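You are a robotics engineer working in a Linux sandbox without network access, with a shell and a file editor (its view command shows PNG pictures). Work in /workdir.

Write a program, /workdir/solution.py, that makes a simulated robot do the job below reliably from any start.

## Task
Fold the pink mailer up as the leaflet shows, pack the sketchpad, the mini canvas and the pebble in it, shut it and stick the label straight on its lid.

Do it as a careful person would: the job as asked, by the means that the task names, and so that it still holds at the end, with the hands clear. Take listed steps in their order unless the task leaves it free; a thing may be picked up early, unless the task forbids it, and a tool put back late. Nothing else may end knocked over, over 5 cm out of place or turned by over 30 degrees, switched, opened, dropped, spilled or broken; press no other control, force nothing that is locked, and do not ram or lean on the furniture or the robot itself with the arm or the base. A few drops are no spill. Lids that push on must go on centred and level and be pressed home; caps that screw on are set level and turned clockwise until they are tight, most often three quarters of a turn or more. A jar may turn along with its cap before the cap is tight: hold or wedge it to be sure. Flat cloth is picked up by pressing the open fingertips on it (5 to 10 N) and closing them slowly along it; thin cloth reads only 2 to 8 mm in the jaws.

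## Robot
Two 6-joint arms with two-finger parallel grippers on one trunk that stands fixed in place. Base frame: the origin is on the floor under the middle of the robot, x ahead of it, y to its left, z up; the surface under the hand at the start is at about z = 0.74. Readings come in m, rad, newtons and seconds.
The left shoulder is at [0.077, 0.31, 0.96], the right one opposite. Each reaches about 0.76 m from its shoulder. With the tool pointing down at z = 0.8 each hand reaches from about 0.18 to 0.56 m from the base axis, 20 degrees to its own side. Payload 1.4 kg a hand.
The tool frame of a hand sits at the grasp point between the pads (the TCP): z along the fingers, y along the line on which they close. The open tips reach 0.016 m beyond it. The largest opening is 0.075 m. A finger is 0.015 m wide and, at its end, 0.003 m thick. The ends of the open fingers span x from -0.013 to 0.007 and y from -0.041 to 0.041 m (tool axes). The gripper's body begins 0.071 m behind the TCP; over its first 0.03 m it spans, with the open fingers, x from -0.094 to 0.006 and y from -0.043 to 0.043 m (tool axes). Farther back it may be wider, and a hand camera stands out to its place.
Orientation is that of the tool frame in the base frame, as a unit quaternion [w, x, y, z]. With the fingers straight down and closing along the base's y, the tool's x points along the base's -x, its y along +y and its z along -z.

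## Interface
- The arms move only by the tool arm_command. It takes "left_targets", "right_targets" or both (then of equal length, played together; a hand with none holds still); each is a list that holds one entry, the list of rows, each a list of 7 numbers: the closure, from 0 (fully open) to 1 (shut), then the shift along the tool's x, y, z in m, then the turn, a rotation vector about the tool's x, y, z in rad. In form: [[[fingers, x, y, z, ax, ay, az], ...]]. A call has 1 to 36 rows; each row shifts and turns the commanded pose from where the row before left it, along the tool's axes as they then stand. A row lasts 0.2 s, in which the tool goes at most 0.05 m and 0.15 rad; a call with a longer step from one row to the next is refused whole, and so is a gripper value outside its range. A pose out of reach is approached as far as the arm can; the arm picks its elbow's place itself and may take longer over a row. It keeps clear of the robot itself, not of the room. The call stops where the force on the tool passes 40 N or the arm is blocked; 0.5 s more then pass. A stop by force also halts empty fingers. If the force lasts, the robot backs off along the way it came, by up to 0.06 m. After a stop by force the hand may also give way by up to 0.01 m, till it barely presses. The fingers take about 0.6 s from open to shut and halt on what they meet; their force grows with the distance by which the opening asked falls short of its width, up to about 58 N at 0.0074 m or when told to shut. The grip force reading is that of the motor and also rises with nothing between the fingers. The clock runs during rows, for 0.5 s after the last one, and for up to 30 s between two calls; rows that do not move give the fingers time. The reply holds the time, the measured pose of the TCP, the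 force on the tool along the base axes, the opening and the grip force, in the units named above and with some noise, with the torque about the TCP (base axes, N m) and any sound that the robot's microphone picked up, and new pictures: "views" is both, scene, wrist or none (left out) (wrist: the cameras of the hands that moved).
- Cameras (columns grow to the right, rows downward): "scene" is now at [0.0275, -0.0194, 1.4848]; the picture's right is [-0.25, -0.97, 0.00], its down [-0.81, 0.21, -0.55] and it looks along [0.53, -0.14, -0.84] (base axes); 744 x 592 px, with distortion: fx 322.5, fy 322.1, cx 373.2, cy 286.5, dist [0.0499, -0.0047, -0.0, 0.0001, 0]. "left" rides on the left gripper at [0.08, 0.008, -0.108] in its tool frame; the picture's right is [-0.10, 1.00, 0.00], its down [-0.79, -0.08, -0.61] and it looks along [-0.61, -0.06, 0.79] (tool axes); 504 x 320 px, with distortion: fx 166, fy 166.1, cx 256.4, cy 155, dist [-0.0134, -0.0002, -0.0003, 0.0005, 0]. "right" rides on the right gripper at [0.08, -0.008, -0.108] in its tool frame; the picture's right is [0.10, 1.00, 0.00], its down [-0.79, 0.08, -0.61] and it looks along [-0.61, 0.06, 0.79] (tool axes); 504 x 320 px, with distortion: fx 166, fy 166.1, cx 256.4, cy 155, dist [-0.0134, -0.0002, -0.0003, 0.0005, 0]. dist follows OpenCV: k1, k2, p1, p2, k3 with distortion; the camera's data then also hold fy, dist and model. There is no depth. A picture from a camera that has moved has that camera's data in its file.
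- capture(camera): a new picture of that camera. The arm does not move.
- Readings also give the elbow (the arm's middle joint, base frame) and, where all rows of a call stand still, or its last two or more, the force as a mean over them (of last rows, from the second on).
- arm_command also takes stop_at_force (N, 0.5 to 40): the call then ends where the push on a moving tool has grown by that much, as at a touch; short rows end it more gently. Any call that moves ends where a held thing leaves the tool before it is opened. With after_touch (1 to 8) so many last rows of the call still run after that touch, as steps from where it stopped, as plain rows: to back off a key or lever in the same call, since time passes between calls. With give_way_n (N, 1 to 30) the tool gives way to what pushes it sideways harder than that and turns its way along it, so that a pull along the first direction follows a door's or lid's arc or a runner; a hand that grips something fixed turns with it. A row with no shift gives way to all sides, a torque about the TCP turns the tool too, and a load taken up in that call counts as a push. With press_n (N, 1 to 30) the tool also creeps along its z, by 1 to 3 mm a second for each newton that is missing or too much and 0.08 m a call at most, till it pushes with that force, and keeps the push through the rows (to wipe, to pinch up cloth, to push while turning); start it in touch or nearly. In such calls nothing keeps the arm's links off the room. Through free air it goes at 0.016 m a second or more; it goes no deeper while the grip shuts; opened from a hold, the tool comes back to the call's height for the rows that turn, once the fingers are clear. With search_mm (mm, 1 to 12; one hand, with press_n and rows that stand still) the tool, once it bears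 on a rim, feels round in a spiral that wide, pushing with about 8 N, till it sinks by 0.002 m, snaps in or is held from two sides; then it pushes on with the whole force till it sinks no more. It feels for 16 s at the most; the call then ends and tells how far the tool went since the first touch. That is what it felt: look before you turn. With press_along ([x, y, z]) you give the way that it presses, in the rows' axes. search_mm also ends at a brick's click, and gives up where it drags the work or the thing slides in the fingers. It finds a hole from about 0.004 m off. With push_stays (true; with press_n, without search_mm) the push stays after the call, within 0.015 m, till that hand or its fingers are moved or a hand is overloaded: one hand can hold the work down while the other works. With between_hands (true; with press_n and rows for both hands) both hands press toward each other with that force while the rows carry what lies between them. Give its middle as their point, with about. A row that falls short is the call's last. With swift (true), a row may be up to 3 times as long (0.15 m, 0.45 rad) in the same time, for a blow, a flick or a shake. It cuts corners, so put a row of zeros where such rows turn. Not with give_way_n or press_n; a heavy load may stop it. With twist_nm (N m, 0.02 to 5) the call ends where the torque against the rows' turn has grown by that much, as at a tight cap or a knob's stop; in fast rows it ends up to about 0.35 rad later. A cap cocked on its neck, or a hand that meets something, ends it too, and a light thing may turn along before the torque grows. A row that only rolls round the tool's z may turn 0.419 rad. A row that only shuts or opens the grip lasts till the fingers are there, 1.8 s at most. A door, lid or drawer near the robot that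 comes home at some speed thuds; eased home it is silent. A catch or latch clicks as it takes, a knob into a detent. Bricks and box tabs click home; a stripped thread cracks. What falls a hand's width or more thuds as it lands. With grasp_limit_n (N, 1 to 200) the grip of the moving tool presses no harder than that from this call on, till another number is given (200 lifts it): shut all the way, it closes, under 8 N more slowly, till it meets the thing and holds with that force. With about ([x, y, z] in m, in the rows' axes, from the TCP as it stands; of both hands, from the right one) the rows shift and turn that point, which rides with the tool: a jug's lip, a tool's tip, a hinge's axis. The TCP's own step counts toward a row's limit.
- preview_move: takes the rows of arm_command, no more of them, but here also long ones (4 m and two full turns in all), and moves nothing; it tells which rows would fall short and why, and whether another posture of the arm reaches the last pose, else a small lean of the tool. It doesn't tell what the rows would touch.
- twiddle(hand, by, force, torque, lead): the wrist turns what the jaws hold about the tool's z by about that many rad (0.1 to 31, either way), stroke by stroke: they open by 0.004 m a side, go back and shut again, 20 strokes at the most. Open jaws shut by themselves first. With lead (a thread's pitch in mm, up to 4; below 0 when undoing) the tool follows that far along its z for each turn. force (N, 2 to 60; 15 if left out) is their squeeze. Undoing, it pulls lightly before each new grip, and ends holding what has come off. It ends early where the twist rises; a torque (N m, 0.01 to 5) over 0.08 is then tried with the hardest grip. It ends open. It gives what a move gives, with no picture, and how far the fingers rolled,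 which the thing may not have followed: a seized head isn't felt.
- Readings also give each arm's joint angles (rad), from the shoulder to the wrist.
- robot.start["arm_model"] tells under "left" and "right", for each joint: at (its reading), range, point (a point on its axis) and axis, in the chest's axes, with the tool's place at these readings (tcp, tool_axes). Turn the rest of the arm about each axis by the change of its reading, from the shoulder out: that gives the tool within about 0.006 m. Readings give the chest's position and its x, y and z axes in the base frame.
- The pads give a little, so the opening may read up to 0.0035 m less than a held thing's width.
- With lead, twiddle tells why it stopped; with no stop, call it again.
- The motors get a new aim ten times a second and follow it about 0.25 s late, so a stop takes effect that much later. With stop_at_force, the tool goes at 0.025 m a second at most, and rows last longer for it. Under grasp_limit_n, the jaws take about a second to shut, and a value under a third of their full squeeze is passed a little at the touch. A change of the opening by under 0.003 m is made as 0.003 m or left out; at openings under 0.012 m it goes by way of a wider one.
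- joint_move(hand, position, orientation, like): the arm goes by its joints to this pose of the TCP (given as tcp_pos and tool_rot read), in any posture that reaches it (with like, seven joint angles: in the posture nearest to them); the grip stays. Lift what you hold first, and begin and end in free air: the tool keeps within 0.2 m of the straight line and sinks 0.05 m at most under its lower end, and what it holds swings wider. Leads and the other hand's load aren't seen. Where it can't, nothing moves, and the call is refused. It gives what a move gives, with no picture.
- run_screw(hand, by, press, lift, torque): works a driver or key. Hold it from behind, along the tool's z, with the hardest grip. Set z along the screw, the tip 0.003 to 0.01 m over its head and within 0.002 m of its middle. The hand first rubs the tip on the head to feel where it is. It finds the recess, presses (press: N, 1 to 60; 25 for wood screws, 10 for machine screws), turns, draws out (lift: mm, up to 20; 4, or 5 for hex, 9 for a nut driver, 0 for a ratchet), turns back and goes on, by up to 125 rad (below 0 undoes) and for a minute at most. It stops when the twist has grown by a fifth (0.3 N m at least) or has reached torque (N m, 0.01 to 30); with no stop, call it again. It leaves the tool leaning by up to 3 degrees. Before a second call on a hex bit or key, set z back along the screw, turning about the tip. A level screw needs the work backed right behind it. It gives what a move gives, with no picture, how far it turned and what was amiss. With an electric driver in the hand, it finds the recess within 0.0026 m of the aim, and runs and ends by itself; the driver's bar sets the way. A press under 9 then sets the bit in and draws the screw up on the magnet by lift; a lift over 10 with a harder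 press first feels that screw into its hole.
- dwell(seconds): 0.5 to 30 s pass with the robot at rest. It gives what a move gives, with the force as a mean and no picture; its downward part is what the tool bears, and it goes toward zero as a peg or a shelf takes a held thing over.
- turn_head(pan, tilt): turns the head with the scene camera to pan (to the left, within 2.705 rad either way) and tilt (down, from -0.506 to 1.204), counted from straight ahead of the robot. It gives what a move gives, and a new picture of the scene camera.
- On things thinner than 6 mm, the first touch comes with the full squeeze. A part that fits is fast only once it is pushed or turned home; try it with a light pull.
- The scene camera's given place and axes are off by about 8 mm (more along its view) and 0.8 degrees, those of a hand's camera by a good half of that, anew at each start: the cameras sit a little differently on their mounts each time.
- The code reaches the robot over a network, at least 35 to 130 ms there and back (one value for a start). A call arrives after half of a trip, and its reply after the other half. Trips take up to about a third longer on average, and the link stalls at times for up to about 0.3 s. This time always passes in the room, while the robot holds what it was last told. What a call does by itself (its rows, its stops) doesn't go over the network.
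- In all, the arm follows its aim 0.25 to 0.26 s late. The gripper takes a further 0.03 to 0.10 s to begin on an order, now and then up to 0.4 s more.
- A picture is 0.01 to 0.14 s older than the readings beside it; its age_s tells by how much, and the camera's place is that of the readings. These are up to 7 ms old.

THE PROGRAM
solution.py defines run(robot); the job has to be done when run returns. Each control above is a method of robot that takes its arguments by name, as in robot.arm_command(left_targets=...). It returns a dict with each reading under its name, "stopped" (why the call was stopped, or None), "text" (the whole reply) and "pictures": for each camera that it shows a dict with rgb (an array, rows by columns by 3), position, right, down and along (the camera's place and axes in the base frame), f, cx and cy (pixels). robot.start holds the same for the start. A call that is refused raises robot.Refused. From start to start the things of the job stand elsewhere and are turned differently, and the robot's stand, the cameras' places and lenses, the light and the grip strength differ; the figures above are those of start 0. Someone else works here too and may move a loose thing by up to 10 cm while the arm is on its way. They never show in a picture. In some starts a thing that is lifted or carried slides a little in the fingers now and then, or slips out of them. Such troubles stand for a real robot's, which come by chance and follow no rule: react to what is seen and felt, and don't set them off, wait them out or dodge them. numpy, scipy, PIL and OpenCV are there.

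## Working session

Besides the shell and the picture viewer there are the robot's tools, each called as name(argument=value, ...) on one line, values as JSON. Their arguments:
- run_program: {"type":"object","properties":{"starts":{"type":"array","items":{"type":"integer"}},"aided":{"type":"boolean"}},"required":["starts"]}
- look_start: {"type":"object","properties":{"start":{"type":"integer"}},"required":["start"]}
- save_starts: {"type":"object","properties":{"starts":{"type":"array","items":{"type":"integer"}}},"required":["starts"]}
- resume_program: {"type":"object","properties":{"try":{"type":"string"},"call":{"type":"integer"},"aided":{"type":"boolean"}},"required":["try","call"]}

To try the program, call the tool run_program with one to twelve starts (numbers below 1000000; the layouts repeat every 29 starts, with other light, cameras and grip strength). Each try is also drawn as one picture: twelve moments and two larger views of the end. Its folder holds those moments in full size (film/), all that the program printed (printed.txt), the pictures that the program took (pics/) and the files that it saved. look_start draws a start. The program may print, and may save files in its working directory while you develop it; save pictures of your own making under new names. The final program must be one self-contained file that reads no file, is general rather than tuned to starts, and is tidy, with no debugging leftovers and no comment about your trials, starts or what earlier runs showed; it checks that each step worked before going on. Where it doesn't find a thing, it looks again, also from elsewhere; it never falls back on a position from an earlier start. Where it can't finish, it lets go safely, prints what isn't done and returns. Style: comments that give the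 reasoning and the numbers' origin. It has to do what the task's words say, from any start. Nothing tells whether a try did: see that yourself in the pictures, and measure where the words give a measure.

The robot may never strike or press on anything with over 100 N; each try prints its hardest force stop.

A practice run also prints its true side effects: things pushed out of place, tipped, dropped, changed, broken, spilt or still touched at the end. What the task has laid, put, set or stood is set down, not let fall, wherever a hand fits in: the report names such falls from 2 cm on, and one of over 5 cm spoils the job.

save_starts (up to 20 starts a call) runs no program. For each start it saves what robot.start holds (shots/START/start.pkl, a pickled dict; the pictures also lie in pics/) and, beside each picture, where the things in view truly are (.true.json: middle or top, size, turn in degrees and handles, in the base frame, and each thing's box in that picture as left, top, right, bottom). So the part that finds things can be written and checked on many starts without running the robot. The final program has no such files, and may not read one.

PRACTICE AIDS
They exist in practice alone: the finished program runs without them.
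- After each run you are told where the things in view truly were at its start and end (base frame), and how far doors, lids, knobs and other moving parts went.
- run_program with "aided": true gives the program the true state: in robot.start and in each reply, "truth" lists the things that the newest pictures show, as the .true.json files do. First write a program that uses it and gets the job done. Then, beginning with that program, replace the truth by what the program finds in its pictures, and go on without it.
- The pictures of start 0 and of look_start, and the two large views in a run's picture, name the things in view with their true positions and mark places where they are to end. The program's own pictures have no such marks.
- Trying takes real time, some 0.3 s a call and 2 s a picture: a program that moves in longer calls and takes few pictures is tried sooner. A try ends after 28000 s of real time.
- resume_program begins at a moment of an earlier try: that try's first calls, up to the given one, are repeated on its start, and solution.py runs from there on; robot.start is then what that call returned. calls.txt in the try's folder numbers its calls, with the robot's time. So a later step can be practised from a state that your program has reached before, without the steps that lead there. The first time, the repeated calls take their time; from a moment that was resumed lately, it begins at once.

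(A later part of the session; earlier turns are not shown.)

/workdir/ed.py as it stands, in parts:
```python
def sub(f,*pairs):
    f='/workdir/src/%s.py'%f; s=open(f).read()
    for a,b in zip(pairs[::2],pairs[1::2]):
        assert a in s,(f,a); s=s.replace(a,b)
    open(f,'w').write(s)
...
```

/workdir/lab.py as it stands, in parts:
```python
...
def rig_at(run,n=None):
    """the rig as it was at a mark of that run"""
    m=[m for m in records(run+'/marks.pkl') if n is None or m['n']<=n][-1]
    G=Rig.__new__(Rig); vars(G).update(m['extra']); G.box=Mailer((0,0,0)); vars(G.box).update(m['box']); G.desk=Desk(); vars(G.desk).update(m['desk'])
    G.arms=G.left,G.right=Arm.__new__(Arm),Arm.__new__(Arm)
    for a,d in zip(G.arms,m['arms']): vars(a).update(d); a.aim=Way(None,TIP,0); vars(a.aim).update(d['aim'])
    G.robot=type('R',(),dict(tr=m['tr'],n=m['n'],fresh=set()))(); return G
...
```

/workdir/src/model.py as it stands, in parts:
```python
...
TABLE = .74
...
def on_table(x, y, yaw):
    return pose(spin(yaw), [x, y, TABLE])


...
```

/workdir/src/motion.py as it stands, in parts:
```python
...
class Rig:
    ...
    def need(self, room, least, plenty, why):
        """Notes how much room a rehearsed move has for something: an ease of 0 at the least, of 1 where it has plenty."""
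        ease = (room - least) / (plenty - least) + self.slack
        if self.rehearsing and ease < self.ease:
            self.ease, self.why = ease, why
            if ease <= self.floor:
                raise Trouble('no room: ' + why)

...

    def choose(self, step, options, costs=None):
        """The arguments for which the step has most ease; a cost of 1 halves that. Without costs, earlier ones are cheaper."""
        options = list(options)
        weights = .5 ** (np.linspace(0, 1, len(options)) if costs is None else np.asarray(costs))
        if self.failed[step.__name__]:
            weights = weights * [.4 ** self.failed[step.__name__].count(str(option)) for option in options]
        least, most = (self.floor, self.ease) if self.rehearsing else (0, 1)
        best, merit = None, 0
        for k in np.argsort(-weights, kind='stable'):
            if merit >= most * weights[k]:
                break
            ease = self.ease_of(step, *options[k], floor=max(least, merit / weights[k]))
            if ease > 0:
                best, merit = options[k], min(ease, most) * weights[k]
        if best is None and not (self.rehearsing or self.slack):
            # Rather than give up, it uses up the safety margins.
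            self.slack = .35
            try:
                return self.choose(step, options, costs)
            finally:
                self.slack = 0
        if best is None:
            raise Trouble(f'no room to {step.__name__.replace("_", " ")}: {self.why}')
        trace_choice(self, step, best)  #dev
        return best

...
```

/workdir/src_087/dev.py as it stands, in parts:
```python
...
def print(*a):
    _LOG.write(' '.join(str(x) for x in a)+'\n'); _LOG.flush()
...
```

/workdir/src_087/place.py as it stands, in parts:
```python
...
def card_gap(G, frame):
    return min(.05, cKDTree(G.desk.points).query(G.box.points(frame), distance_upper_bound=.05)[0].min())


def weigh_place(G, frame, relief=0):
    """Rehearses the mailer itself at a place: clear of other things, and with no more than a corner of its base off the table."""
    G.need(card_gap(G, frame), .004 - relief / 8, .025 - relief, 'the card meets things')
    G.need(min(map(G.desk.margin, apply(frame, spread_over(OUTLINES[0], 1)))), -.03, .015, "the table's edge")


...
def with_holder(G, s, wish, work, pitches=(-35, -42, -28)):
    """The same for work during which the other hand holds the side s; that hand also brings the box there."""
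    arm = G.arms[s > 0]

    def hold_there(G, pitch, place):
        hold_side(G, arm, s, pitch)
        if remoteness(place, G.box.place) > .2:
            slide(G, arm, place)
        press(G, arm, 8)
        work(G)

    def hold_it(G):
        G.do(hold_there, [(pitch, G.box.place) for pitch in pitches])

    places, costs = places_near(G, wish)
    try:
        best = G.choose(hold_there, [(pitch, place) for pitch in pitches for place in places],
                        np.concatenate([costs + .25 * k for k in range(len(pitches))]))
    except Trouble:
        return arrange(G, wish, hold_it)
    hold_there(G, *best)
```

View /workdir/m1.png

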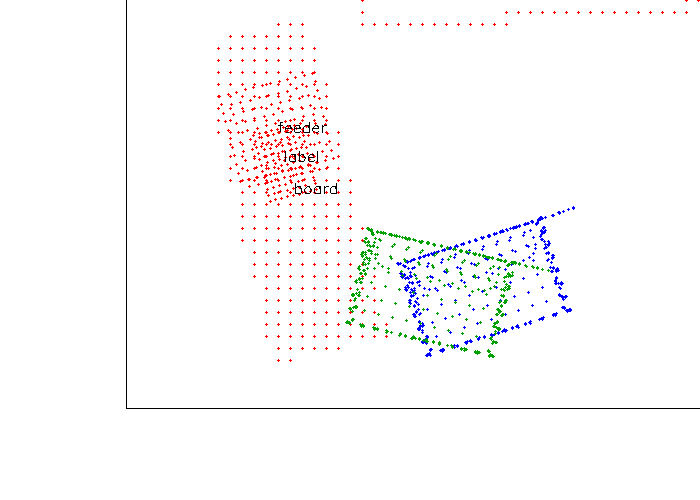

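```bash
cd /workdir && cat > t32.py <<'E'
from lab import *
G=rig_at('runs/087_start48',447)
for n,c in G.desk.clouds.items(): print(n,len(c),np.unique(np.round((c[:,2]-TABLE)*1000))[:8])
for y in (-.16,-.14,-.13,-.12,-.11,-.1,-.08): print(y,round(1000*card_gap(G,on_table(.385,y,-103)),1))
E
python3 t32.py; sed -n '/^class Desk/,/^def locate/p' src/desk.py; grep -n "board" src/desk.py | cut -c1-200
```

```text
sketchpad 0 []
mini canvas 0 []
pebble 0 []
feeder 322 [ 6. 30. 54. 77. 78. 79.]
label 98 [81.]
leaflet 728 [  0.  40.  80. 120. 160. 200. 240. 280.]
board 272 [6.]
clutter 176 [ 0. 50.]
-0.16 11.4
-0.14 6.8
-0.13 2.8
-0.12 2.3
-0.11 0.9
-0.1 2.8
-0.08 0.9
class Desk:
    """The table's outline, and what stands on it besides the mailer, as clouds of points to keep clear of."""

    def __init__(self):
        self.outline, self.board, self.things, self.clouds, self.points = None, None, {}, {}, np.zeros((0, 3))

    def heed(self, but=()):
        self.points = np.vstack([np.zeros((0, 3))] + [cloud for name, cloud in self.clouds.items() if name not in but])

    def put(self, name, cloud):
        self.clouds = {**self.clouds, name: np.reshape(cloud, (-1, 3))}
        self.heed()

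    def note(self, name, top):
        """Takes in the pose of a thing's top."""
        kind = KINDS[name]
        self.things = {**self.things, name: top}
        if name == 'label':
            self.put('feeder', apply(top, FEEDER))
        self.put(name, apply(top, block(kind.width, kind.depth, -kind.height, 0, step=.008)))

    def forget(self, name):
        self.things = {key: top for key, top in self.things.items() if key != name}
        self.put(name, [])

    def margin(self, point):
        """How far a point lies within the table's outline."""
        return cv2.pointPolygonTest(self.outline, (float(point[0]), float(point[1])), True)

    def level(self, point):
        on_board = self.board is None or (abs(apply(inv(self.board), point)[:2]) < (.08, .18)).all()
        return TABLE + BOARD * on_board


def zones(kind, turn, cell=.003, band=.007):
    """For each of eight sectors of a thing that is turned by so many degrees, kernels that take the mean over each zone."""
    grid = square_grid(math.hypot(kind.width, kind.depth) / 2 + 2 * band, cell) @ spin(turn)[:2, :2]
    radius, (x, y) = np.linalg.norm(grid, axis=2), np.moveaxis(grid, 2, 0)
    depth = kind.width / 2 - radius if kind.round else np.minimum(kind.width / 2 - abs(x), kind.depth / 2 - abs(y))
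    masks = {'rim': band / 2 - abs(depth - band / 2), 'ring': band / 2 - abs(depth + band / 2), 'heart': .017 - radius}
    for middle in range(0, 360, 45):
        sector = np.clip(2 - abs(wrap(np.degrees(np.arctan2(y, x)) - middle)) / 15, 0, 1)
        weights = {zone: np.float32(np.clip(mask / cell + .5, 0, 1) * sector) for zone, mask in masks.items()}
        yield {zone: weight / weight.sum() for zone, weight in weights.items()}


def silhouette(view, box):
    """Where the mailer shows in a picture."""
    mask = np.zeros(view.grey.shape, np.uint8)
    for T, outline in zip(inv(view.pose) @ box.frame @ panel_poses(box.angle.values()), OUTLINES):
        cv2.fillPoly(mask, [view.pixels(around(outline, .02) @ T[:3, :2].T + T[:3, 3]).astype(np.int32)], 1)
    return mask


def match(view, kind, frame, reach, turn, box):
    """The pose in the frame's XY plane, within that reach and turn of the frame, where a thing's contrasts are strongest.

    Also returns the weakest of them there, as a share of its usual size. Each counts as in the third and fourth weakest
    sectors, so a glare or a finger may spoil one side, while edges and corners of other things show in too few.
    """
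    grid, uv = view.chart(frame, reach + .07, .003)
    logs = np.log(view.sample(view.rgb, uv) + 10)
    allowed = (np.linalg.norm(grid, axis=2) <= reach) & view.holds(uv)
    if box is not None:
        allowed &= view.sample(silhouette(view, box), uv) == 0
    best = -np.inf, frame, 0
    for angle in [0] if kind.round else np.arange(-turn, turn + 1, 7.5):
        kernels = list(zones(kind, angle))
        shares = np.array([np.sort([cv2.filter2D(logs @ np.float32(measure), -1, kernel[more] - kernel[less]) for kernel in kernels],
                                   axis=0)[2:4].mean(axis=0) / usual for measure, more, less, usual in kind.contrasts])
        score = np.where(allowed, shares.min(axis=0) + .3 * shares[0], -np.inf)
        at = np.unravel_index(score.argmax(), score.shape)
        if score[at] > best[0]:
            best = score[at], frame @ pose(spin(angle), [*grid[at], 0]), shares.min(axis=0)[at]
    return best[1:]


def refine(view, kind, top, rise=1e-6, tilt=1e-6):
    """Lays the outline of a thing's top on its edges. Its known size also tells its height and tilt, within those spreads."""
    outline = [polar(kind.width / 2, a) for a in range(0, 360, 10)] if kind.round else rectangle(kind.width, kind.depth)
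    corners = np.pad(around(np.array(outline), .003), ((0, 0), (0, 1)))
    along = np.roll(corners, -1, axis=0) - corners
    place = corners + along / 2
    # Where a side of the thing shows, the edge of its top is no border against what lies around.
    keep = (cross(along.T, UP).T * (apply(inv(top), view.pose[:3, 3]) - place)).sum(axis=1) * kind.height <= 0
    place, along = place[keep], along[keep]

    def image(change, step=0):
        return view.pixels(apply(inv(view.pose) @ top @ nudge(change), place + step))

    measure, more, *_ = kind.contrasts[0]
    picture, still = view.rgb @ np.float32(measure) * (1 if more == 'rim' else -1), np.zeros(6)
    change, _ = snap(view, picture, image, -normals(image(still, along) - image(still)),
                     np.array([.01, .01, rise, tilt, tilt, 1e-6 if kind.round else .15]), (5, 4, 3, 2, 2))
    return top @ nudge(change)


def find(view, name, frame, reach, turn=90, box=None, least=.42, **spreads):
    """The pose of a thing's top near the frame and about in its plane, and not behind the box; None if it isn't there."""
    top, share = match(view, KINDS[name], frame, reach, turn, box)
    top = refine(view, KINDS[name], top, **spreads)
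    trace_find(view, name, top, share)  #dev
    return top if share > least else None


def table_chart(view, cell=.005):
    """The grid over all of the table that is within the arms' reach, and where its points show in the picture."""
    middle = np.array([.5, -.1])
    grid, uv = view.chart(pose(p=[*middle, TABLE]), .8, cell)
    return grid + middle, uv


def shadow(view, angle, frame, cell):
    """The mailer's silhouette as the camera sees it against the table: polygons of points, in cells from its origin."""
    eye = view.pose[:3, 3]
    for T, outline in zip(frame @ panel_poses(angle.values()), OUTLINES):
        P = outline @ T[:3, :2].T + T[:3, 3]
        yield ((eye + (P - eye) * ((TABLE - eye[2]) / (P[:, 2:] - eye[2])) - frame[:3, 3])[:, :2] / cell)


def locate(G, view, turn):
5:BOARD = .006                     # the grey board under the feeder and the three things
35:        self.outline, self.board, self.things, self.clouds, self.points = None, None, {}, {}, np.zeros((0, 3))
61:        on_board = self.board is None or (abs(apply(inv(self.board), point)[:2]) < (.08, .18)).all()
62:        return TABLE + BOARD * on_board
198:    board = taken & ~leaflet & (np.linalg.norm(grid - G.desk.board[:2, 3], axis=2) < .32)
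201:    for name, mask, heights in [('leaflet', leaflet, np.arange(0, .3, .04)), ('board', board, [BOARD]),
202:                                ('clutter', taken & ~leaflet & ~board, [0, .05])]:
203:        # The rim will do for what is tall; the flat board could be overlooked from within.
204:        cells = mask & (grown(~mask, 7) | board) & sparse & (grid[..., 0] < .8)
212:    near, reach = (G.desk.board[:2, 3], .36) if G.desk.board is not None else ((.48, .08), .45)
251:            G.desk.board = G.desk.things['label'] @ pose(p=[0, -.069, 0])
```

```bash
cd /workdir && cat > e.py <<'E'
from ed import *
sub('motion',"def choose(self, step, options, costs=None):","def choose(self, step, options, costs=None, strict=False):",
"if best is None and not (self.rehearsing or self.slack):","if best is None and not (strict or self.rehearsing or self.slack):")
sub('place',"""for k in range(len(pitches))]))
    except""","""for k in range(len(pitches))]), strict=True)
    except""",
"""    G.need(card_gap(G, frame), .004 - relief / 8, .025 - relief, 'the card meets things')
""","""    gap, least = card_gap(G, frame), .004 - relief / 8
    # Points of card and of things that overlap are still that far apart, so there is no margin to use up below it.
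    G.need(gap if gap > least else -1, least, .025 - relief, 'the card meets things')
""")
E
python3 e.py; sed -n 135,156p src/label.py; cat dryall.sh; ./mk.py lost=6 && time ./dryall.sh 1 2 15 19
```

```text
        for arm in G.arms:
            G.park(arm)
        peel(G, *grip)

    grips = {}
    for grip in itertools.product(G.arms, range(-120, 121, 15), (-1, 1)):
        ease, tilt = max((G.ease_of(peel_freely, *grip, tilt) * weight, tilt) for tilt, weight in ((15, 1), (24, .8)))
        grips[(*grip, tilt)] = ease
    return {grip: ease for grip, ease in grips.items() if ease > .25 * max(grips.values())}


def peel_and_lay(G, arm, heading, camera, tilt):
    peel(G, arm, heading, camera, tilt)
    options = [(arm, heading, camera, flip, dip, lean) for lean in (25, 42) for dip in (20, 27, 35) for flip in (0, 180)]
    for tries_left in (2, 1, 0):
        try:
            return G.do(lay, options)
        except Trouble as trouble:
            if G.rehearsing or not (arm.load and tries_left):
                raise
            print('holding on to the label:', trouble)

#!/bin/bash
# dryall.sh [starts]: dry runs, one line each
cd /workdir; S=${@:-$(seq 0 19)}
echo $S | tr ' ' '\n' | xargs -P2 -I{} sh -c 'OMP_NUM_THREADS=1 OPENBLAS_NUM_THREADS=1 timeout 500 python3 dry.py {}'
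for i in $S; do echo "$i: $(grep '^==' dry/$i/log.txt | tail -1 | cut -d'|' -f2 | cut -d'[' -f1) drags $(grep -c '^> drag\|^> carry' dry/$i/log.txt) routes $(grep -c ^ROUTE dry/$i/log.txt) minease $(grep -o 'ease [0-9.]* .*' dry/$i/log.txt | sort | head -1 | cut -c6-) | $(grep -v '^ \.\|^>\|^==\|^ROUTE' dry/$i/log.txt | tail -2 | tr '\n' ';' | cut -c1-130)"; done
built 2972
1:  call 374 t 805 real 55  drags 7 routes 1 minease 0.30 out of reach  | done;
2:  call 384 t 810 real 72  drags 8 routes 0 minease 0.50 other things  | done;
15:  call 386 t 820 real 107  drags 10 routes 0 minease 0.18 the card meets things  | done;
19:  call 376 t 805 real 61  drags 7 routes 0 minease 0.47 the card meets things  | done;
real	2m43.382s
user	4m54.190s
sys	0m0.475s
```

```bash
cd /workdir && cp -r src src_088 && grep -c . solution.py
```

```text
2379
```

run_program(starts=[46,60,61,73,66,67,72,74,69,70,76,89], aided=true)

```text
start 46: the program ran to its end; ended at 1038 s after 535 calls; force stops 0; side effects: none; picture: runs/088_start46/film.png
truly, at the start (base frame, m): pink mailer middle [0.339, -0.27, 0.741], turned -105.0 degrees; sketchpad middle [0.344, 0.05, 0.754], turned 9.0 degrees; pink mailer inside top [0.343, -0.271, 0.743], turned -105.0 degrees; mini canvas middle [0.417, 0.105, 0.754], turned -75.0 degrees; pebble middle [0.432, 0.026, 0.755], turned 101.0 degrees; label middle [0.553, 0.09, 0.821], turned -79.0 degrees; pink mailer left outer wall middle [0.37, -0.149, 0.741], turned to -0.0 degrees (shut 90.0, open 0.0); pink mailer front wall middle [0.251, -0.247, 0.741], turned to -0.0 degrees (shut 90.0, open 0.0); pink mailer left front ear middle [0.282, -0.135, 0.741], turned to -0.0 degrees (shut 90.0, open 0.0); pink mailer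 left wall top middle [0.379, -0.115, 0.741], turned to 0.0 degrees (shut 90.0, open 0.0); pink mailer back wall middle [0.426, -0.293, 0.741], turned to -0.0 degrees (shut 90.0, open 0.0); pink mailer left back ear middle [0.454, -0.18, 0.741], turned to 0.0 degrees (shut 90.0, open 0.0); pink mailer left inner wall middle [0.388, -0.082, 0.741], turned to 0.0 degrees (shut 90.0, open 0.0); small grey board middle [0.484, 0.077, 0.743], turned -79.0 degrees; pink mailer right outer wall middle [0.307, -0.391, 0.741], turned to -0.0 degrees (shut 90.0, open 0.0); pink mailer right front ear middle [0.223, -0.36, 0.741], turned to -0.0 degrees (shut 90.0, open 0.0)
truly, at the end (base frame, m): label middle [0.382, -0.145, 0.804], turned -107.0 degrees; pink mailer right wall top middle [0.36, -0.213, 0.805], turned to 89.5 degrees (shut 90.0, open 0.0); pink mailer right outer wall middle [0.359, -0.217, 0.773], turned to 89.6 degrees (shut 90.0, open 0.0); pink mailer right inner wall middle [0.361, -0.21, 0.774], turned to 89.9 degrees (shut 90.0, open 0.0); folded white t-shirt middle [0.387, -0.77, 0.771], turned -89.0 degrees; folded teal t-shirt middle [0.397, -0.766, 0.75], turned -91.0 degrees; pink mailer lid middle [0.385, -0.127, 0.802], turned to 91.4 degrees (shut 90.0, open 0.0); pink mailer front wall middle [0.328, -0.11, 0.773], turned to 89.3 degrees (shut 90.0, open 0.0)
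truly, parts that move: pink mailer left outer wall turns from 90 (shut) to 0 (open) degrees: -0 at the start, -0.1 to 90.4 on the way, 89.6 at the end; pink mailer front wall turns from 90 (shut) to 0 (open) degrees: -0 at the start, -0.3 to 92.3 on the way, 89.3 at the end; pink mailer left front ear turns from 90 (shut) to 0 (open) degrees: -0 at the start, -0 to 167.4 on the way, 90 at the end; pink mailer left wall top turns from 90 (shut) to 0 (open) degrees: 0 at the start, -0.5 to 99.2 on the way, 86.3 at the end; pink mailer back wall turns from 90 (shut) to 0 (open) degrees: -0 at the start, -0.2 to 92.3 on the way, 90.9 at the end; pink mailer left back ear turns from 90 (shut) to 0 (open) degrees: 0 at the start, 0 to 167.9 on the way, 89.5 at the end; pink mailer left inner wall turns from 90 (shut) to 0 (open) degrees: 0 at the start, 0 to 110.4 on the way, 93 at the end; pink mailer right outer wall turns from 90 (shut) to 0 (open) degrees: -0 at the start, -0.1 to 90.2 on the way, 89.6 at the end

start 60: the program ran to its end; ended at 907 s after 427 calls; force stops 0; side effects: none; picture: runs/088_start60/film.png
truly, at the start (base frame, m): pink mailer middle [0.407, -0.359, 0.741], turned -116.0 degrees; sketchpad middle [0.293, 0.146, 0.754], turned -19.0 degrees; pink mailer inside top [0.41, -0.361, 0.743], turned -116.0 degrees; mini canvas middle [0.383, 0.161, 0.754], turned -103.0 degrees; pebble middle [0.36, 0.085, 0.755], turned 73.0 degrees; label middle [0.497, 0.085, 0.821], turned -107.0 degrees; pink mailer left front ear middle [0.377, -0.216, 0.741], turned to -0.0 degrees (shut 90.0, open 0.0); pink mailer front wall middle [0.325, -0.32, 0.741], turned to 0.0 degrees (shut 90.0, open 0.0); pink mailer left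 outer wall middle [0.461, -0.247, 0.741], turned to -0.0 degrees (shut 90.0, open 0.0); pink mailer left wall top middle [0.476, -0.215, 0.741], turned to 0.0 degrees (shut 90.0, open 0.0); pink mailer left inner wall middle [0.491, -0.184, 0.741], turned to 0.0 degrees (shut 90.0, open 0.0); pink mailer right front ear middle [0.276, -0.425, 0.741], turned to -0.0 degrees (shut 90.0, open 0.0); pink mailer left back ear middle [0.537, -0.293, 0.741], turned to 0.0 degrees (shut 90.0, open 0.0); pink mailer right outer wall middle [0.352, -0.472, 0.741], turned to -0.0 degrees (shut 90.0, open 0.0); pink mailer back wall middle [0.488, -0.399, 0.741], turned to -0.0 degrees (shut 90.0, open 0.0); pink mailer right wall top middle [0.337, -0.503, 0.741], turned to 0.0 degrees (shut 90.0, open 0.0)
truly, at the end (base frame, m): pink mailer middle [0.384, -0.107, 0.741], turned -134.0 degrees; sketchpad middle [0.413, -0.086, 0.751], turned 46.0 degrees; pink mailer inside top [0.387, -0.11, 0.743], turned -134.0 degrees; mini canvas middle [0.384, -0.152, 0.751], turned -44.0 degrees; pebble middle [0.355, -0.011, 0.749], turned -129.0 degrees; label middle [0.497, 0.085, 0.821], turned -107.0 degrees; pink mailer tuck flap middle [0.43, -0.15, 0.947], turned to 0.0 degrees (shut 90.0, open 0.0); pink mailer lid middle [0.428, -0.149, 0.862], turned to -0.7 degrees (shut 90.0, open 0.0); pink mailer left lid wing middle [0.501, -0.073, 0.863], turned to 0.3 degrees (shut 90.0, open 0.0); pink mailer left wall top middle [0.446, -0.042, 0.805], turned to 89.3 degrees (shut 90.0, open 0.0); pink mailer front wall middle [0.341, -0.066, 0.773], turned to 89.8 degrees (shut 90.0, open 0.0); pink mailer right lid wing middle [0.355, -0.225, 0.863], turned to -0.2 degrees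 (shut 90.0, open 0.0); pink mailer right wall top middle [0.322, -0.172, 0.804], turned to 91.4 degrees (shut 90.0, open 0.0); pink mailer left inner wall middle [0.444, -0.045, 0.774], turned to 90.0 degrees (shut 90.0, open 0.0); pink mailer right inner wall middle [0.324, -0.169, 0.773], turned to 87.9 degrees (shut 90.0, open 0.0); pink mailer left outer wall middle [0.449, -0.039, 0.773], turned to 89.6 degrees (shut 90.0, open 0.0)
truly, parts that move: pink mailer left front ear turns from 90 (shut) to 0 (open) degrees: -0 at the start, -0 to 166.7 on the way, 89.5 at the end; pink mailer front wall turns from 90 (shut) to 0 (open) degrees: 0 at the start, -1 to 92.3 on the way, 89.8 at the end; pink mailer left outer wall turns from 90 (shut) to 0 (open) degrees: -0 at the start, -0.1 to 90.2 on the way, 89.6 at the end; pink mailer left wall top turns from 90 (shut) to 0 (open) degrees: 0 at the start, -0.6 to 111.3 on the way, 89.3 at the end; pink mailer left inner wall turns from 90 (shut) to 0 (open) degrees: 0 at the start, 0 to 109.7 on the way, 90 at the end; pink mailer right front ear turns from 90 (shut) to 0 (open) degrees: -0 at the start, -0 to 165.2 on the way, 89.5 at the end; pink mailer left back ear turns from 90 (shut) to 0 (open) degrees: 0 at the start, 0 to 169.4 on the way, 89.5 at the end; pink mailer right outer wall turns from 90 (shut) to 0 (open) degrees: -0 at the start, -0.1 to 90.3 on the way, 89.6 at the end

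start 61: the program ran to its end; ended at 1014 s after 486 calls; force stops 0; side effects: none; picture: runs/088_start61/film.png
truly, at the start (base frame, m): pink mailer middle [0.343, -0.19, 0.741], turned -92.0 degrees; sketchpad middle [0.576, 0.102, 0.754], turned 171.0 degrees; pink mailer inside top [0.347, -0.19, 0.743], turned -92.0 degrees; mini canvas middle [0.49, 0.072, 0.754], turned 87.0 degrees; pebble middle [0.5, 0.152, 0.755], turned -97.0 degrees; label middle [0.365, 0.128, 0.821], turned 83.0 degrees; pink mailer back wall middle [0.433, -0.193, 0.741], turned to -0.0 degrees (shut 90.0, open 0.0); pink mailer front wall middle [0.253, -0.186, 0.741], turned to 0.0 degrees (shut 90.0, open 0.0); pink mailer right outer wall middle [0.338, -0.315, 0.741], turned to -0.0 degrees (shut 90.0, open 0.0); pink mailer left outer wall middle [0.347, -0.065, 0.741], turned to -0.0 degrees (shut 90.0, open 0.0); pink mailer right back ear middle [0.428, -0.309, 0.741], turned to 0.0 degrees (shut 90.0, open 0.0); pink mailer right front ear middle [0.249, -0.303, 0.741], turned to -0.0 degrees (shut 90.0, open 0.0); pink mailer left back ear middle [0.436, -0.077, 0.741], turned to 0.0 degrees (shut 90.0, open 0.0); pink mailer left front ear middle [0.258, -0.07, 0.741], turned to -0.0 degrees (shut 90.0, open 0.0); pink mailer right wall top middle [0.337, -0.35, 0.741], turned to 0.0 degrees (shut 90.0, open 0.0); pink mailer left wall top middle [0.349, -0.03, 0.741], turned to 0.0 degrees (shut 90.0, open 0.0)
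truly, at the end (base frame, m): label middle [0.393, -0.116, 0.805], turned 78.0 degrees; folded white t-shirt middle [0.337, -0.72, 0.771], turned -89.0 degrees; folded teal t-shirt middle [0.347, -0.716, 0.75], turned -91.0 degrees; pink mailer right wall top middle [0.375, -0.183, 0.805], turned to 90.2 degrees (shut 90.0, open 0.0); pink mailer right outer wall middle [0.374, -0.187, 0.773], turned to 89.6 degrees (shut 90.0, open 0.0); pink mailer right inner wall middle [0.376, -0.18, 0.773], turned to 89.1 degrees (shut 90.0, open 0.0); label feeder middle [0.325, 0.133, 0.783], turned 83.0 degrees
truly, parts that move: pink mailer back wall turns from 90 (shut) to 0 (open) degrees: -0 at the start, -0.3 to 92.3 on the way, 90.9 at the end; pink mailer front wall turns from 90 (shut) to 0 (open) degrees: 0 at the start, -1.5 to 92.3 on the way, 89.4 at the end; pink mailer right outer wall turns from 90 (shut) to 0 (open) degrees: -0 at the start, -0.1 to 90.2 on the way, 89.6 at the end; pink mailer left outer wall turns from 90 (shut) to 0 (open) degrees: -0 at the start, -0.2 to 90.4 on the way, 89.6 at the end; pink mailer right back ear turns from 90 (shut) to 0 (open) degrees: 0 at the start, 0 to 166.4 on the way, 89.5 at the end; pink mailer right front ear turns from 90 (shut) to 0 (open) degrees: -0 at the start, -0 to 167.1 on the way, 89.5 at the end; pink mailer left back ear turns from 90 (shut) to 0 (open) degrees: 0 at the start, 0 to 166.6 on the way, 89.5 at the end; pink mailer left front ear turns from 90 (shut) to 0 (open) degrees: -0 at the start, -0 to 165.9 on the way, 89.9 at the end

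start 73: the program ran to its end; ended at 725 s after 299 calls; force stops 0; side effects: none; picture: runs/088_start73/film.png
truly, at the start (base frame, m): pink mailer middle [0.407, -0.386, 0.741], turned -49.0 degrees; sketchpad middle [0.383, -0.055, 0.754], turned 70.0 degrees; pink mailer inside top [0.41, -0.383, 0.743], turned -49.0 degrees; mini canvas middle [0.37, 0.035, 0.754], turned -14.0 degrees; pebble middle [0.446, 0.011, 0.755], turned 162.0 degrees; label middle [0.449, 0.147, 0.821], turned -18.0 degrees; pink mailer left wall top middle [0.301, -0.266, 0.741], turned to 0.0 degrees (shut 90.0, open 0.0); pink mailer left inner wall middle [0.278, -0.24, 0.741], turned to 0.0 degrees (shut 90.0, open 0.0); pink mailer left outer wall middle [0.324, -0.292, 0.741], turned to -0.0 degrees (shut 90.0, open 0.0); pink mailer left front ear middle [0.263, -0.358, 0.741], turned to -0.0 degrees (shut 90.0, open 0.0); pink mailer left back ear middle [0.397, -0.24, 0.741], turned to 0.0 degrees (shut 90.0, open 0.0); small grey board middle [0.427, 0.08, 0.743], turned -18.0 degrees; pink mailer front wall middle [0.339, -0.446, 0.741], turned to 0.0 degrees (shut 90.0, open 0.0); pink mailer back wall middle [0.475, -0.326, 0.741], turned to -0.0 degrees (shut 90.0, open 0.0); pink mailer left lid wing middle [0.472, -0.188, 0.741], turned to 0.0 degrees (shut 90.0, open 0.0); label feeder middle [0.461, 0.186, 0.783], turned -18.0 degrees
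truly, at the end (base frame, m): pink mailer middle [0.384, -0.264, 0.782], turned -126.0 degrees; sketchpad middle [0.383, -0.055, 0.754], turned 70.0 degrees; mini canvas middle [0.37, 0.035, 0.754], turned -14.0 degrees; pebble middle [0.446, 0.011, 0.755], turned 162.0 degrees; label middle [0.449, 0.147, 0.821], turned -18.0 degrees; pink mailer right inner wall middle [0.274, -0.424, 0.789], turned to 14.2 degrees (shut 90.0, open 0.0); pink mailer right front ear middle [0.32, -0.33, 0.85], turned to 87.9 degrees (shut 90.0, open 0.0); pink mailer right wall top middle [0.29, -0.394, 0.783], turned to -0.1 degrees (shut 90.0, open 0.0); pink mailer right outer wall middle [0.31, -0.365, 0.783], turned to 0.4 degrees (shut 90.0, open 0.0); pink mailer right back ear middle [0.388, -0.382, 0.768], turned to 84.5 degrees (shut 90.0, open 0.0); pink mailer front wall middle [0.352, -0.241, 0.854], turned to 53.6 degrees (shut 90.0, open 0.0); pink mailer right lid wing middle [0.454, -0.446, 0.742], turned to -0.4 degrees (shut 90.0, open 0.0); pink mailer back wall middle [0.444, -0.308, 0.742], turned to 43.5 degrees (shut 90.0, open 0.0); pink mailer left front ear middle [0.426, -0.184, 0.849], turned to 89.4 degrees (shut 90.0, open 0.0); folded white t-shirt middle [0.387, -0.77, 0.771], turned -89.0 degrees; pink mailer lid middle [0.516, -0.361, 0.742], turned to 0.3 degrees (shut 90.0, open 0.0)
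truly, parts that move: pink mailer left wall top turns from 90 (shut) to 0 (open) degrees: 0 at the start, -0.7 to 97.8 on the way, 49.6 at the end; pink mailer left inner wall turns from 90 (shut) to 0 (open) degrees: 0 at the start, 0 to 111.4 on the way, 56.6 at the end; pink mailer left outer wall turns from 90 (shut) to 0 (open) degrees: -0 at the start, -0.2 to 90 on the way, 48.7 at the end; pink mailer left front ear turns from 90 (shut) to 0 (open) degrees: -0 at the start, -0 to 167.5 on the way, 89.4 at the end; pink mailer left back ear turns from 90 (shut) to 0 (open) degrees: 0 at the start, 0 to 166.4 on the way, 86.4 at the end; pink mailer front wall turns from 90 (shut) to 0 (open) degrees: 0 at the start, 0 to 92.3 on the way, 53.6 at the end; pink mailer back wall turns from 90 (shut) to 0 (open) degrees: -0 at the start, -0.2 to 85.9 on the way, 43.5 at the end; pink mailer left lid wing turns from 90 (shut) to 0 (open) degrees: 0 at the start, 0 to 0.4 on the way, 0.3 at the end

start 66: the program ran to its end; ended at 978 s after 491 calls; force stops 0; side effects: none; picture: runs/088_start66/film.png
truly, at the start (base frame, m): pink mailer middle [0.437, -0.142, 0.741], turned -110.0 degrees; sketchpad middle [0.415, 0.313, 0.754], turned -21.0 degrees; pink mailer inside top [0.441, -0.144, 0.743], turned -110.0 degrees; mini canvas middle [0.505, 0.324, 0.754], turned -105.0 degrees; pebble middle [0.479, 0.248, 0.755], turned 71.0 degrees; label middle [0.616, 0.243, 0.821], turned -109.0 degrees; pink mailer front wall middle [0.352, -0.111, 0.741], turned to 0.0 degrees (shut 90.0, open 0.0); pink mailer left front ear middle [0.394, -0.002, 0.741], turned to -0.0 degrees (shut 90.0, open 0.0); pink mailer right front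 ear middle [0.313, -0.22, 0.741], turned to -0.0 degrees (shut 90.0, open 0.0); pink mailer left outer wall middle [0.48, -0.025, 0.741], turned to -0.0 degrees (shut 90.0, open 0.0); pink mailer left wall top middle [0.493, 0.008, 0.741], turned to 0.0 degrees (shut 90.0, open 0.0); pink mailer right outer wall middle [0.394, -0.26, 0.741], turned to -0.0 degrees (shut 90.0, open 0.0); pink mailer left inner wall middle [0.504, 0.04, 0.741], turned to 0.0 degrees (shut 90.0, open 0.0); pink mailer right wall top middle [0.382, -0.292, 0.741], turned to 0.0 degrees (shut 90.0, open 0.0); pink mailer back wall middle [0.522, -0.174, 0.741], turned to -0.0 degrees (shut 90.0, open 0.0); pink mailer left back ear middle [0.561, -0.064, 0.741], turned to 0.0 degrees (shut 90.0, open 0.0)
truly, at the end (base frame, m): label middle [0.388, -0.125, 0.804], turned -98.0 degrees; folded white t-shirt middle [0.437, -0.62, 0.771], turned -89.0 degrees; folded teal t-shirt middle [0.447, -0.616, 0.75], turned -91.0 degrees; pink mailer right wall top middle [0.378, -0.197, 0.805], turned to 89.5 degrees (shut 90.0, open 0.0); pink mailer right outer wall middle [0.378, -0.2, 0.773], turned to 89.6 degrees (shut 90.0, open 0.0); pink mailer right inner wall middle [0.379, -0.193, 0.774], turned to 89.8 degrees (shut 90.0, open 0.0)
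truly, parts that move: pink mailer front wall turns from 90 (shut) to 0 (open) degrees: 0 at the start, -0.6 to 89.7 on the way, 89.3 at the end; pink mailer left front ear turns from 90 (shut) to 0 (open) degrees: -0 at the start, -0 to 168.2 on the way, 90 at the end; pink mailer right front ear turns from 90 (shut) to 0 (open) degrees: -0 at the start, -0 to 165.8 on the way, 89.5 at the end; pink mailer left outer wall turns from 90 (shut) to 0 (open) degrees: -0 at the start, -0.1 to 90.4 on the way, 89.6 at the end; pink mailer left wall top turns from 90 (shut) to 0 (open) degrees: 0 at the start, -0.4 to 99.1 on the way, 87.9 at the end; pink mailer right outer wall turns from 90 (shut) to 0 (open) degrees: -0 at the start, -0.1 to 90.2 on the way, 89.6 at the end; pink mailer left inner wall turns from 90 (shut) to 0 (open) degrees: 0 at the start, 0 to 110.2 on the way, 91.4 at the end; pink mailer right wall top turns from 90 (shut) to 0 (open) degrees: 0 at the start, -0.6 to 98.2 on the way, 89.5 at the end

start 67: the program ran to its end; ended at 528 s after 209 calls; force stops 0; side effects: none; picture: runs/088_start67/film.png
truly, at the start (base frame, m): pink mailer middle [0.468, -0.22, 0.741], turned -129.0 degrees; sketchpad middle [0.395, 0.165, 0.754], turned -13.0 degrees; pink mailer inside top [0.471, -0.222, 0.743], turned -129.0 degrees; mini canvas middle [0.484, 0.188, 0.754], turned -97.0 degrees; pebble middle [0.468, 0.11, 0.755], turned 79.0 degrees; label middle [0.604, 0.124, 0.821], turned -101.0 degrees; pink mailer right front ear middle [0.326, -0.253, 0.741], turned to -0.0 degrees (shut 90.0, open 0.0); pink mailer front wall middle [0.398, -0.163, 0.741], turned to 0.0 degrees (shut 90.0, open 0.0); pink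 mailer right outer wall middle [0.389, -0.317, 0.741], turned to -0.0 degrees (shut 90.0, open 0.0); pink mailer right wall top middle [0.367, -0.344, 0.741], turned to 0.0 degrees (shut 90.0, open 0.0); pink mailer right inner wall middle [0.345, -0.37, 0.741], turned to 0.0 degrees (shut 90.0, open 0.0); pink mailer left front ear middle [0.473, -0.074, 0.741], turned to -0.0 degrees (shut 90.0, open 0.0); pink mailer right back ear middle [0.464, -0.366, 0.741], turned to 0.0 degrees (shut 90.0, open 0.0); pink mailer back wall middle [0.539, -0.277, 0.741], turned to -0.0 degrees (shut 90.0, open 0.0); pink mailer left outer wall middle [0.547, -0.123, 0.741], turned to -0.0 degrees (shut 90.0, open 0.0); pink mailer left wall top middle [0.569, -0.096, 0.741], turned to 0.0 degrees (shut 90.0, open 0.0)
truly, at the end (base frame, m): pink mailer middle [0.405, -0.298, 0.742], turned -139.0 degrees; sketchpad middle [0.395, 0.165, 0.754], turned -13.0 degrees; pink mailer inside top [0.408, -0.301, 0.743], turned -139.0 degrees; mini canvas middle [0.484, 0.188, 0.754], turned -97.0 degrees; pebble middle [0.468, 0.11, 0.755], turned 79.0 degrees; label middle [0.604, 0.124, 0.821], turned -101.0 degrees; pink mailer right inner wall middle [0.26, -0.425, 0.751], turned to 18.9 degrees (shut 90.0, open 0.0); pink mailer right wall top middle [0.285, -0.403, 0.742], turned to -0.4 degrees (shut 90.0, open 0.0); pink mailer right outer wall middle [0.311, -0.38, 0.742], turned to 0.0 degrees (shut 90.0, open 0.0); pink mailer right back ear middle [0.396, -0.425, 0.768], turned to 88.0 degrees (shut 90.0, open 0.0); pink mailer right front ear middle [0.259, -0.308, 0.742], turned to 0.4 degrees (shut 90.0, open 0.0); pink mailer right lid wing middle [0.445, -0.503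, 0.742], turned to 0.5 degrees (shut 90.0, open 0.0); folded white t-shirt middle [0.437, -0.67, 0.771], turned -89.0 degrees; pink mailer back wall middle [0.465, -0.366, 0.742], turned to -0.0 degrees (shut 90.0, open 0.0); folded teal t-shirt middle [0.447, -0.666, 0.75], turned -91.0 degrees; pink mailer front wall middle [0.346, -0.23, 0.742], turned to 0.2 degrees (shut 90.0, open 0.0)
truly, parts that move: pink mailer right front ear turns from 90 (shut) to 0 (open) degrees: -0 at the start, -0 to 0.5 on the way, 0.4 at the end; pink mailer front wall turns from 90 (shut) to 0 (open) degrees: 0 at the start, 0 to 0.2 on the way, 0.2 at the end; pink mailer right outer wall turns from 90 (shut) to 0 (open) degrees: -0 at the start, -0.1 to 0.6 on the way, 0 at the end; pink mailer right wall top turns from 90 (shut) to 0 (open) degrees: 0 at the start, -0.5 to 2.5 on the way, -0.4 at the end; pink mailer right inner wall turns from 90 (shut) to 0 (open) degrees: 0 at the start, 0 to 47.1 on the way, 18.9 at the end; pink mailer left front ear turns from 90 (shut) to 0 (open) degrees: -0 at the start, -0 to 0.2 on the way, 0.1 at the end; pink mailer right back ear turns from 90 (shut) to 0 (open) degrees: 0 at the start, 0 to 168.8 on the way, 88 at the end; pink mailer back wall turns from 90 (shut) to 0 (open) degrees: -0 at the start, -0.2 to 0.5 on the way, -0 at the end

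start 72: the program ran to its end; ended at 1062 s after 526 calls; force stops 0; side effects: none; picture: runs/088_start72/film.png
truly, at the start (base frame, m): pink mailer middle [0.455, -0.225, 0.741], turned -140.0 degrees; sketchpad middle [0.396, 0.176, 0.754], turned -9.0 degrees; pink mailer inside top [0.457, -0.228, 0.743], turned -140.0 degrees; mini canvas middle [0.483, 0.206, 0.754], turned -93.0 degrees; pebble middle [0.473, 0.127, 0.755], turned 83.0 degrees; label middle [0.607, 0.151, 0.821], turned -97.0 degrees; pink mailer front wall middle [0.397, -0.156, 0.741], turned to 0.0 degrees (shut 90.0, open 0.0); pink mailer right front ear middle [0.309, -0.231, 0.741], turned to -0.0 degrees (shut 90.0, open 0.0); pink mailer right outer wall middle [0.359, -0.305, 0.741], turned to -0.0 degrees (shut 90.0, open 0.0); pink mailer right wall top middle [0.332, -0.328, 0.741], turned to 0.0 degrees (shut 90.0, open 0.0); pink mailer left front ear middle [0.487, -0.082, 0.741], turned to -0.0 degrees (shut 90.0, open 0.0); pink mailer right inner wall middle [0.306, -0.35, 0.741], turned to 0.0 degrees (shut 90.0, open 0.0); pink mailer left outer wall middle [0.551, -0.145, 0.741], turned to -0.0 degrees (shut 90.0, open 0.0); pink mailer back wall middle [0.513, -0.295, 0.741], turned to -0.0 degrees (shut 90.0, open 0.0); pink mailer right back ear middle [0.423, -0.368, 0.741], turned to 0.0 degrees (shut 90.0, open 0.0); pink mailer left wall top middle [0.577, -0.122, 0.741], turned to 0.0 degrees (shut 90.0, open 0.0)
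truly, at the end (base frame, m): label middle [0.378, -0.119, 0.804], turned -109.0 degrees; folded white t-shirt middle [0.387, -0.72, 0.771], turned -89.0 degrees; folded teal t-shirt middle [0.397, -0.716, 0.75], turned -91.0 degrees; pink mailer right wall top middle [0.352, -0.183, 0.805], turned to 88.6 degrees (shut 90.0, open 0.0); pink mailer right outer wall middle [0.351, -0.186, 0.773], turned to 89.6 degrees (shut 90.0, open 0.0); pink mailer right inner wall middle [0.354, -0.179, 0.774], turned to 90.8 degrees (shut 90.0, open 0.0)
truly, parts that move: pink mailer front wall turns from 90 (shut) to 0 (open) degrees: 0 at the start, -0.9 to 92.2 on the way, 89.4 at the end; pink mailer right front ear turns from 90 (shut) to 0 (open) degrees: -0 at the start, -0 to 168.1 on the way, 89.5 at the end; pink mailer right outer wall turns from 90 (shut) to 0 (open) degrees: -0 at the start, -0.1 to 90.4 on the way, 89.6 at the end; pink mailer right wall top turns from 90 (shut) to 0 (open) degrees: 0 at the start, -0.7 to 98.1 on the way, 88.6 at the end; pink mailer left front ear turns from 90 (shut) to 0 (open) degrees: -0 at the start, -0 to 167.9 on the way, 90 at the end; pink mailer right inner wall turns from 90 (shut) to 0 (open) degrees: 0 at the start, 0 to 106 on the way, 90.8 at the end; pink mailer left outer wall turns from 90 (shut) to 0 (open) degrees: -0 at the start, -0.2 to 90.4 on the way, 89.6 at the end; pink mailer back wall turns from 90 (shut) to 0 (open) degrees: -0 at the start, -0.2 to 92.3 on the way, 90.8 at the end

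start 74: the program ran to its end; ended at 1026 s after 487 calls; force stops 0; side effects: none; picture: runs/088_start74/film.png
truly, at the start (base frame, m): pink mailer middle [0.359, -0.223, 0.741], turned -56.0 degrees; sketchpad middle [0.542, 0.177, 0.754], turned -163.0 degrees; pink mailer inside top [0.362, -0.221, 0.743], turned -56.0 degrees; mini canvas middle [0.477, 0.113, 0.754], turned 113.0 degrees; pebble middle [0.451, 0.189, 0.755], turned -71.0 degrees; label middle [0.34, 0.109, 0.821], turned 109.0 degrees; pink mailer left outer wall middle [0.288, -0.12, 0.741], turned to -0.0 degrees (shut 90.0, open 0.0); pink mailer left wall top middle [0.269, -0.091, 0.741], turned to 0.0 degrees (shut 90.0, open 0.0); pink mailer left front ear middle [0.22, -0.178, 0.741], turned to -0.0 degrees (shut 90.0, open 0.0); pink mailer left inner wall middle [0.249, -0.063, 0.741], turned to 0.0 degrees (shut 90.0, open 0.0); pink mailer left back ear middle [0.367, -0.077, 0.741], turned to 0.0 degrees (shut 90.0, open 0.0); pink mailer front wall middle [0.284, -0.274, 0.741], turned to 0.0 degrees (shut 90.0, open 0.0); pink mailer back wall middle [0.434, -0.172, 0.741], turned to -0.0 degrees (shut 90.0, open 0.0); pink mailer left lid wing middle [0.448, -0.035, 0.741], turned to 0.0 degrees (shut 90.0, open 0.0); label feeder middle [0.302, 0.096, 0.783], turned 109.0 degrees; pink mailer lid middle [0.507, -0.122, 0.741], turned to -0.0 degrees (shut 90.0, open 0.0)
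truly, at the end (base frame, m): label middle [0.378, -0.096, 0.804], turned 100.0 degrees; folded white t-shirt middle [0.337, -0.72, 0.771], turned -89.0 degrees; folded teal t-shirt middle [0.347, -0.716, 0.75], turned -91.0 degrees; pink mailer right wall top middle [0.392, -0.169, 0.805], turned to 90.2 degrees (shut 90.0, open 0.0); pink mailer right outer wall middle [0.392, -0.172, 0.773], turned to 89.6 degrees (shut 90.0, open 0.0); pink mailer right inner wall middle [0.391, -0.165, 0.773], turned to 89.2 degrees (shut 90.0, open 0.0); pink mailer right lid wing middle [0.391, -0.161, 0.779], turned to 89.3 degrees (shut 90.0, open 0.0)
truly, parts that move: pink mailer left outer wall turns from 90 (shut) to 0 (open) degrees: -0 at the start, -0.2 to 90.2 on the way, 89.6 at the end; pink mailer left wall top turns from 90 (shut) to 0 (open) degrees: 0 at the start, -0.8 to 99 on the way, 86.3 at the end; pink mailer left front ear turns from 90 (shut) to 0 (open) degrees: -0 at the start, -0 to 167.5 on the way, 89.5 at the end; pink mailer left inner wall turns from 90 (shut) to 0 (open) degrees: 0 at the start, 0 to 110.1 on the way, 93 at the end; pink mailer left back ear turns from 90 (shut) to 0 (open) degrees: 0 at the start, 0 to 169.1 on the way, 89.5 at the end; pink mailer front wall turns from 90 (shut) to 0 (open) degrees: 0 at the start, -1.7 to 92.3 on the way, 89.3 at the end; pink mailer back wall turns from 90 (shut) to 0 (open) degrees: -0 at the start, -0.4 to 92.3 on the way, 90.8 at the end; pink mailer left lid wing turns from 90 (shut) to 0 (open) degrees: 0 at the start, -0.5 to 170.5 on the way, 89.1 at the end

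start 69: the program ran to its end; ended at 1119 s after 550 calls; force stops 1, the hardest at 40 N; side effects: none; picture: runs/088_start69/film.png
truly, at the start (base frame, m): pink mailer middle [0.417, -0.184, 0.741], turned -61.0 degrees; sketchpad middle [0.384, 0.134, 0.754], turned -7.0 degrees; pink mailer inside top [0.421, -0.182, 0.743], turned -61.0 degrees; mini canvas middle [0.469, 0.167, 0.754], turned -91.0 degrees; pebble middle [0.463, 0.087, 0.755], turned 85.0 degrees; label middle [0.596, 0.116, 0.821], turned -95.0 degrees; pink mailer left inner wall middle [0.324, -0.014, 0.741], turned to 0.0 degrees (shut 90.0, open 0.0); pink mailer left front ear middle [0.283, -0.125, 0.741], turned to -0.0 degrees (shut 90.0, open 0.0); pink mailer left wall top middle [0.34, -0.044, 0.741], turned to 0.0 degrees (shut 90.0, open 0.0); pink mailer front wall middle [0.338, -0.227, 0.741], turned to 0.0 degrees (shut 90.0, open 0.0); pink mailer left outer wall middle [0.357, -0.074, 0.741], turned to -0.0 degrees (shut 90.0, open 0.0); pink mailer left back ear middle [0.439, -0.039, 0.741], turned to 0.0 degrees (shut 90.0, open 0.0); small grey board middle [0.526, 0.122, 0.743], turned -95.0 degrees; pink mailer left lid wing middle [0.524, -0.005, 0.741], turned to 0.0 degrees (shut 90.0, open 0.0); pink mailer back wall middle [0.497, -0.14, 0.741], turned to -0.0 degrees (shut 90.0, open 0.0); pink mailer right front ear middle [0.395, -0.329, 0.741], turned to -0.0 degrees (shut 90.0, open 0.0)
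truly, at the end (base frame, m): label middle [0.388, -0.128, 0.804], turned -113.0 degrees; folded white t-shirt middle [0.437, -0.67, 0.771], turned -89.0 degrees; folded teal t-shirt middle [0.447, -0.666, 0.75], turned -91.0 degrees; pink mailer right wall top middle [0.362, -0.192, 0.805], turned to 89.0 degrees (shut 90.0, open 0.0); pink mailer right outer wall middle [0.36, -0.195, 0.773], turned to 89.6 degrees (shut 90.0, open 0.0); pink mailer right inner wall middle [0.363, -0.188, 0.774], turned to 90.4 degrees (shut 90.0, open 0.0)
truly, parts that move: pink mailer left inner wall turns from 90 (shut) to 0 (open) degrees: 0 at the start, 0 to 109.2 on the way, 89.3 at the end; pink mailer left front ear turns from 90 (shut) to 0 (open) degrees: -0 at the start, -0 to 165.3 on the way, 90 at the end; pink mailer left wall top turns from 90 (shut) to 0 (open) degrees: 0 at the start, -0.3 to 111.4 on the way, 90.1 at the end; pink mailer front wall turns from 90 (shut) to 0 (open) degrees: 0 at the start, 0 to 92.3 on the way, 89.4 at the end; pink mailer left outer wall turns from 90 (shut) to 0 (open) degrees: -0 at the start, -0.2 to 90.4 on the way, 89.6 at the end; pink mailer left back ear turns from 90 (shut) to 0 (open) degrees: 0 at the start, 0 to 166.4 on the way, 89.5 at the end; pink mailer left lid wing turns from 90 (shut) to 0 (open) degrees: 0 at the start, 0 to 172 on the way, 97.7 at the end; pink mailer back wall turns from 90 (shut) to 0 (open) degrees: -0 at the start, -0.3 to 91.2 on the way, 90.8 at the end

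start 70: the program ran to its end; ended at 1037 s after 496 calls; force stops 0; side effects: none; picture: runs/088_start70/film.png
truly, at the start (base frame, m): pink mailer middle [0.338, -0.216, 0.741], turned -108.0 degrees; sketchpad middle [0.298, 0.159, 0.754], turned 5.0 degrees; pink mailer inside top [0.342, -0.218, 0.743], turned -108.0 degrees; mini canvas middle [0.375, 0.208, 0.754], turned -79.0 degrees; pebble middle [0.384, 0.129, 0.755], turned 97.0 degrees; label middle [0.509, 0.184, 0.821], turned -83.0 degrees; pink mailer left front ear middle [0.29, -0.078, 0.741], turned to -0.0 degrees (shut 90.0, open 0.0); pink mailer left outer wall middle [0.377, -0.098, 0.741], turned to -0.0 degrees (shut 90.0, open 0.0); pink mailer left wall top middle [0.388, -0.064, 0.741], turned to 0.0 degrees (shut 90.0, open 0.0); pink mailer front wall middle [0.252, -0.188, 0.741], turned to 0.0 degrees (shut 90.0, open 0.0); pink mailer left inner wall middle [0.399, -0.032, 0.741], turned to 0.0 degrees (shut 90.0, open 0.0); small grey board middle [0.439, 0.176, 0.743], turned -83.0 degrees; pink mailer left back ear middle [0.459, -0.134, 0.741], turned to 0.0 degrees (shut 90.0, open 0.0); pink mailer back wall middle [0.424, -0.245, 0.741], turned to -0.0 degrees (shut 90.0, open 0.0); label feeder middle [0.549, 0.189, 0.783], turned -83.0 degrees; pink mailer right front ear middle [0.217, -0.299, 0.741], turned to -0.0 degrees (shut 90.0, open 0.0)
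truly, at the end (base frame, m): label middle [0.376, -0.112, 0.804], turned -112.0 degrees; folded white t-shirt middle [0.387, -0.67, 0.771], turned -89.0 degrees; folded teal t-shirt middle [0.397, -0.666, 0.75], turned -91.0 degrees; pink mailer right wall top middle [0.347, -0.177, 0.804], turned to 90.9 degrees (shut 90.0, open 0.0); pink mailer right outer wall middle [0.346, -0.18, 0.773], turned to 89.6 degrees (shut 90.0, open 0.0); pink mailer right inner wall middle [0.349, -0.173, 0.773], turned to 88.5 degrees (shut 90.0, open 0.0); pink mailer right lid wing middle [0.351, -0.169, 0.779], turned to 90.2 degrees (shut 90.0, open 0.0)
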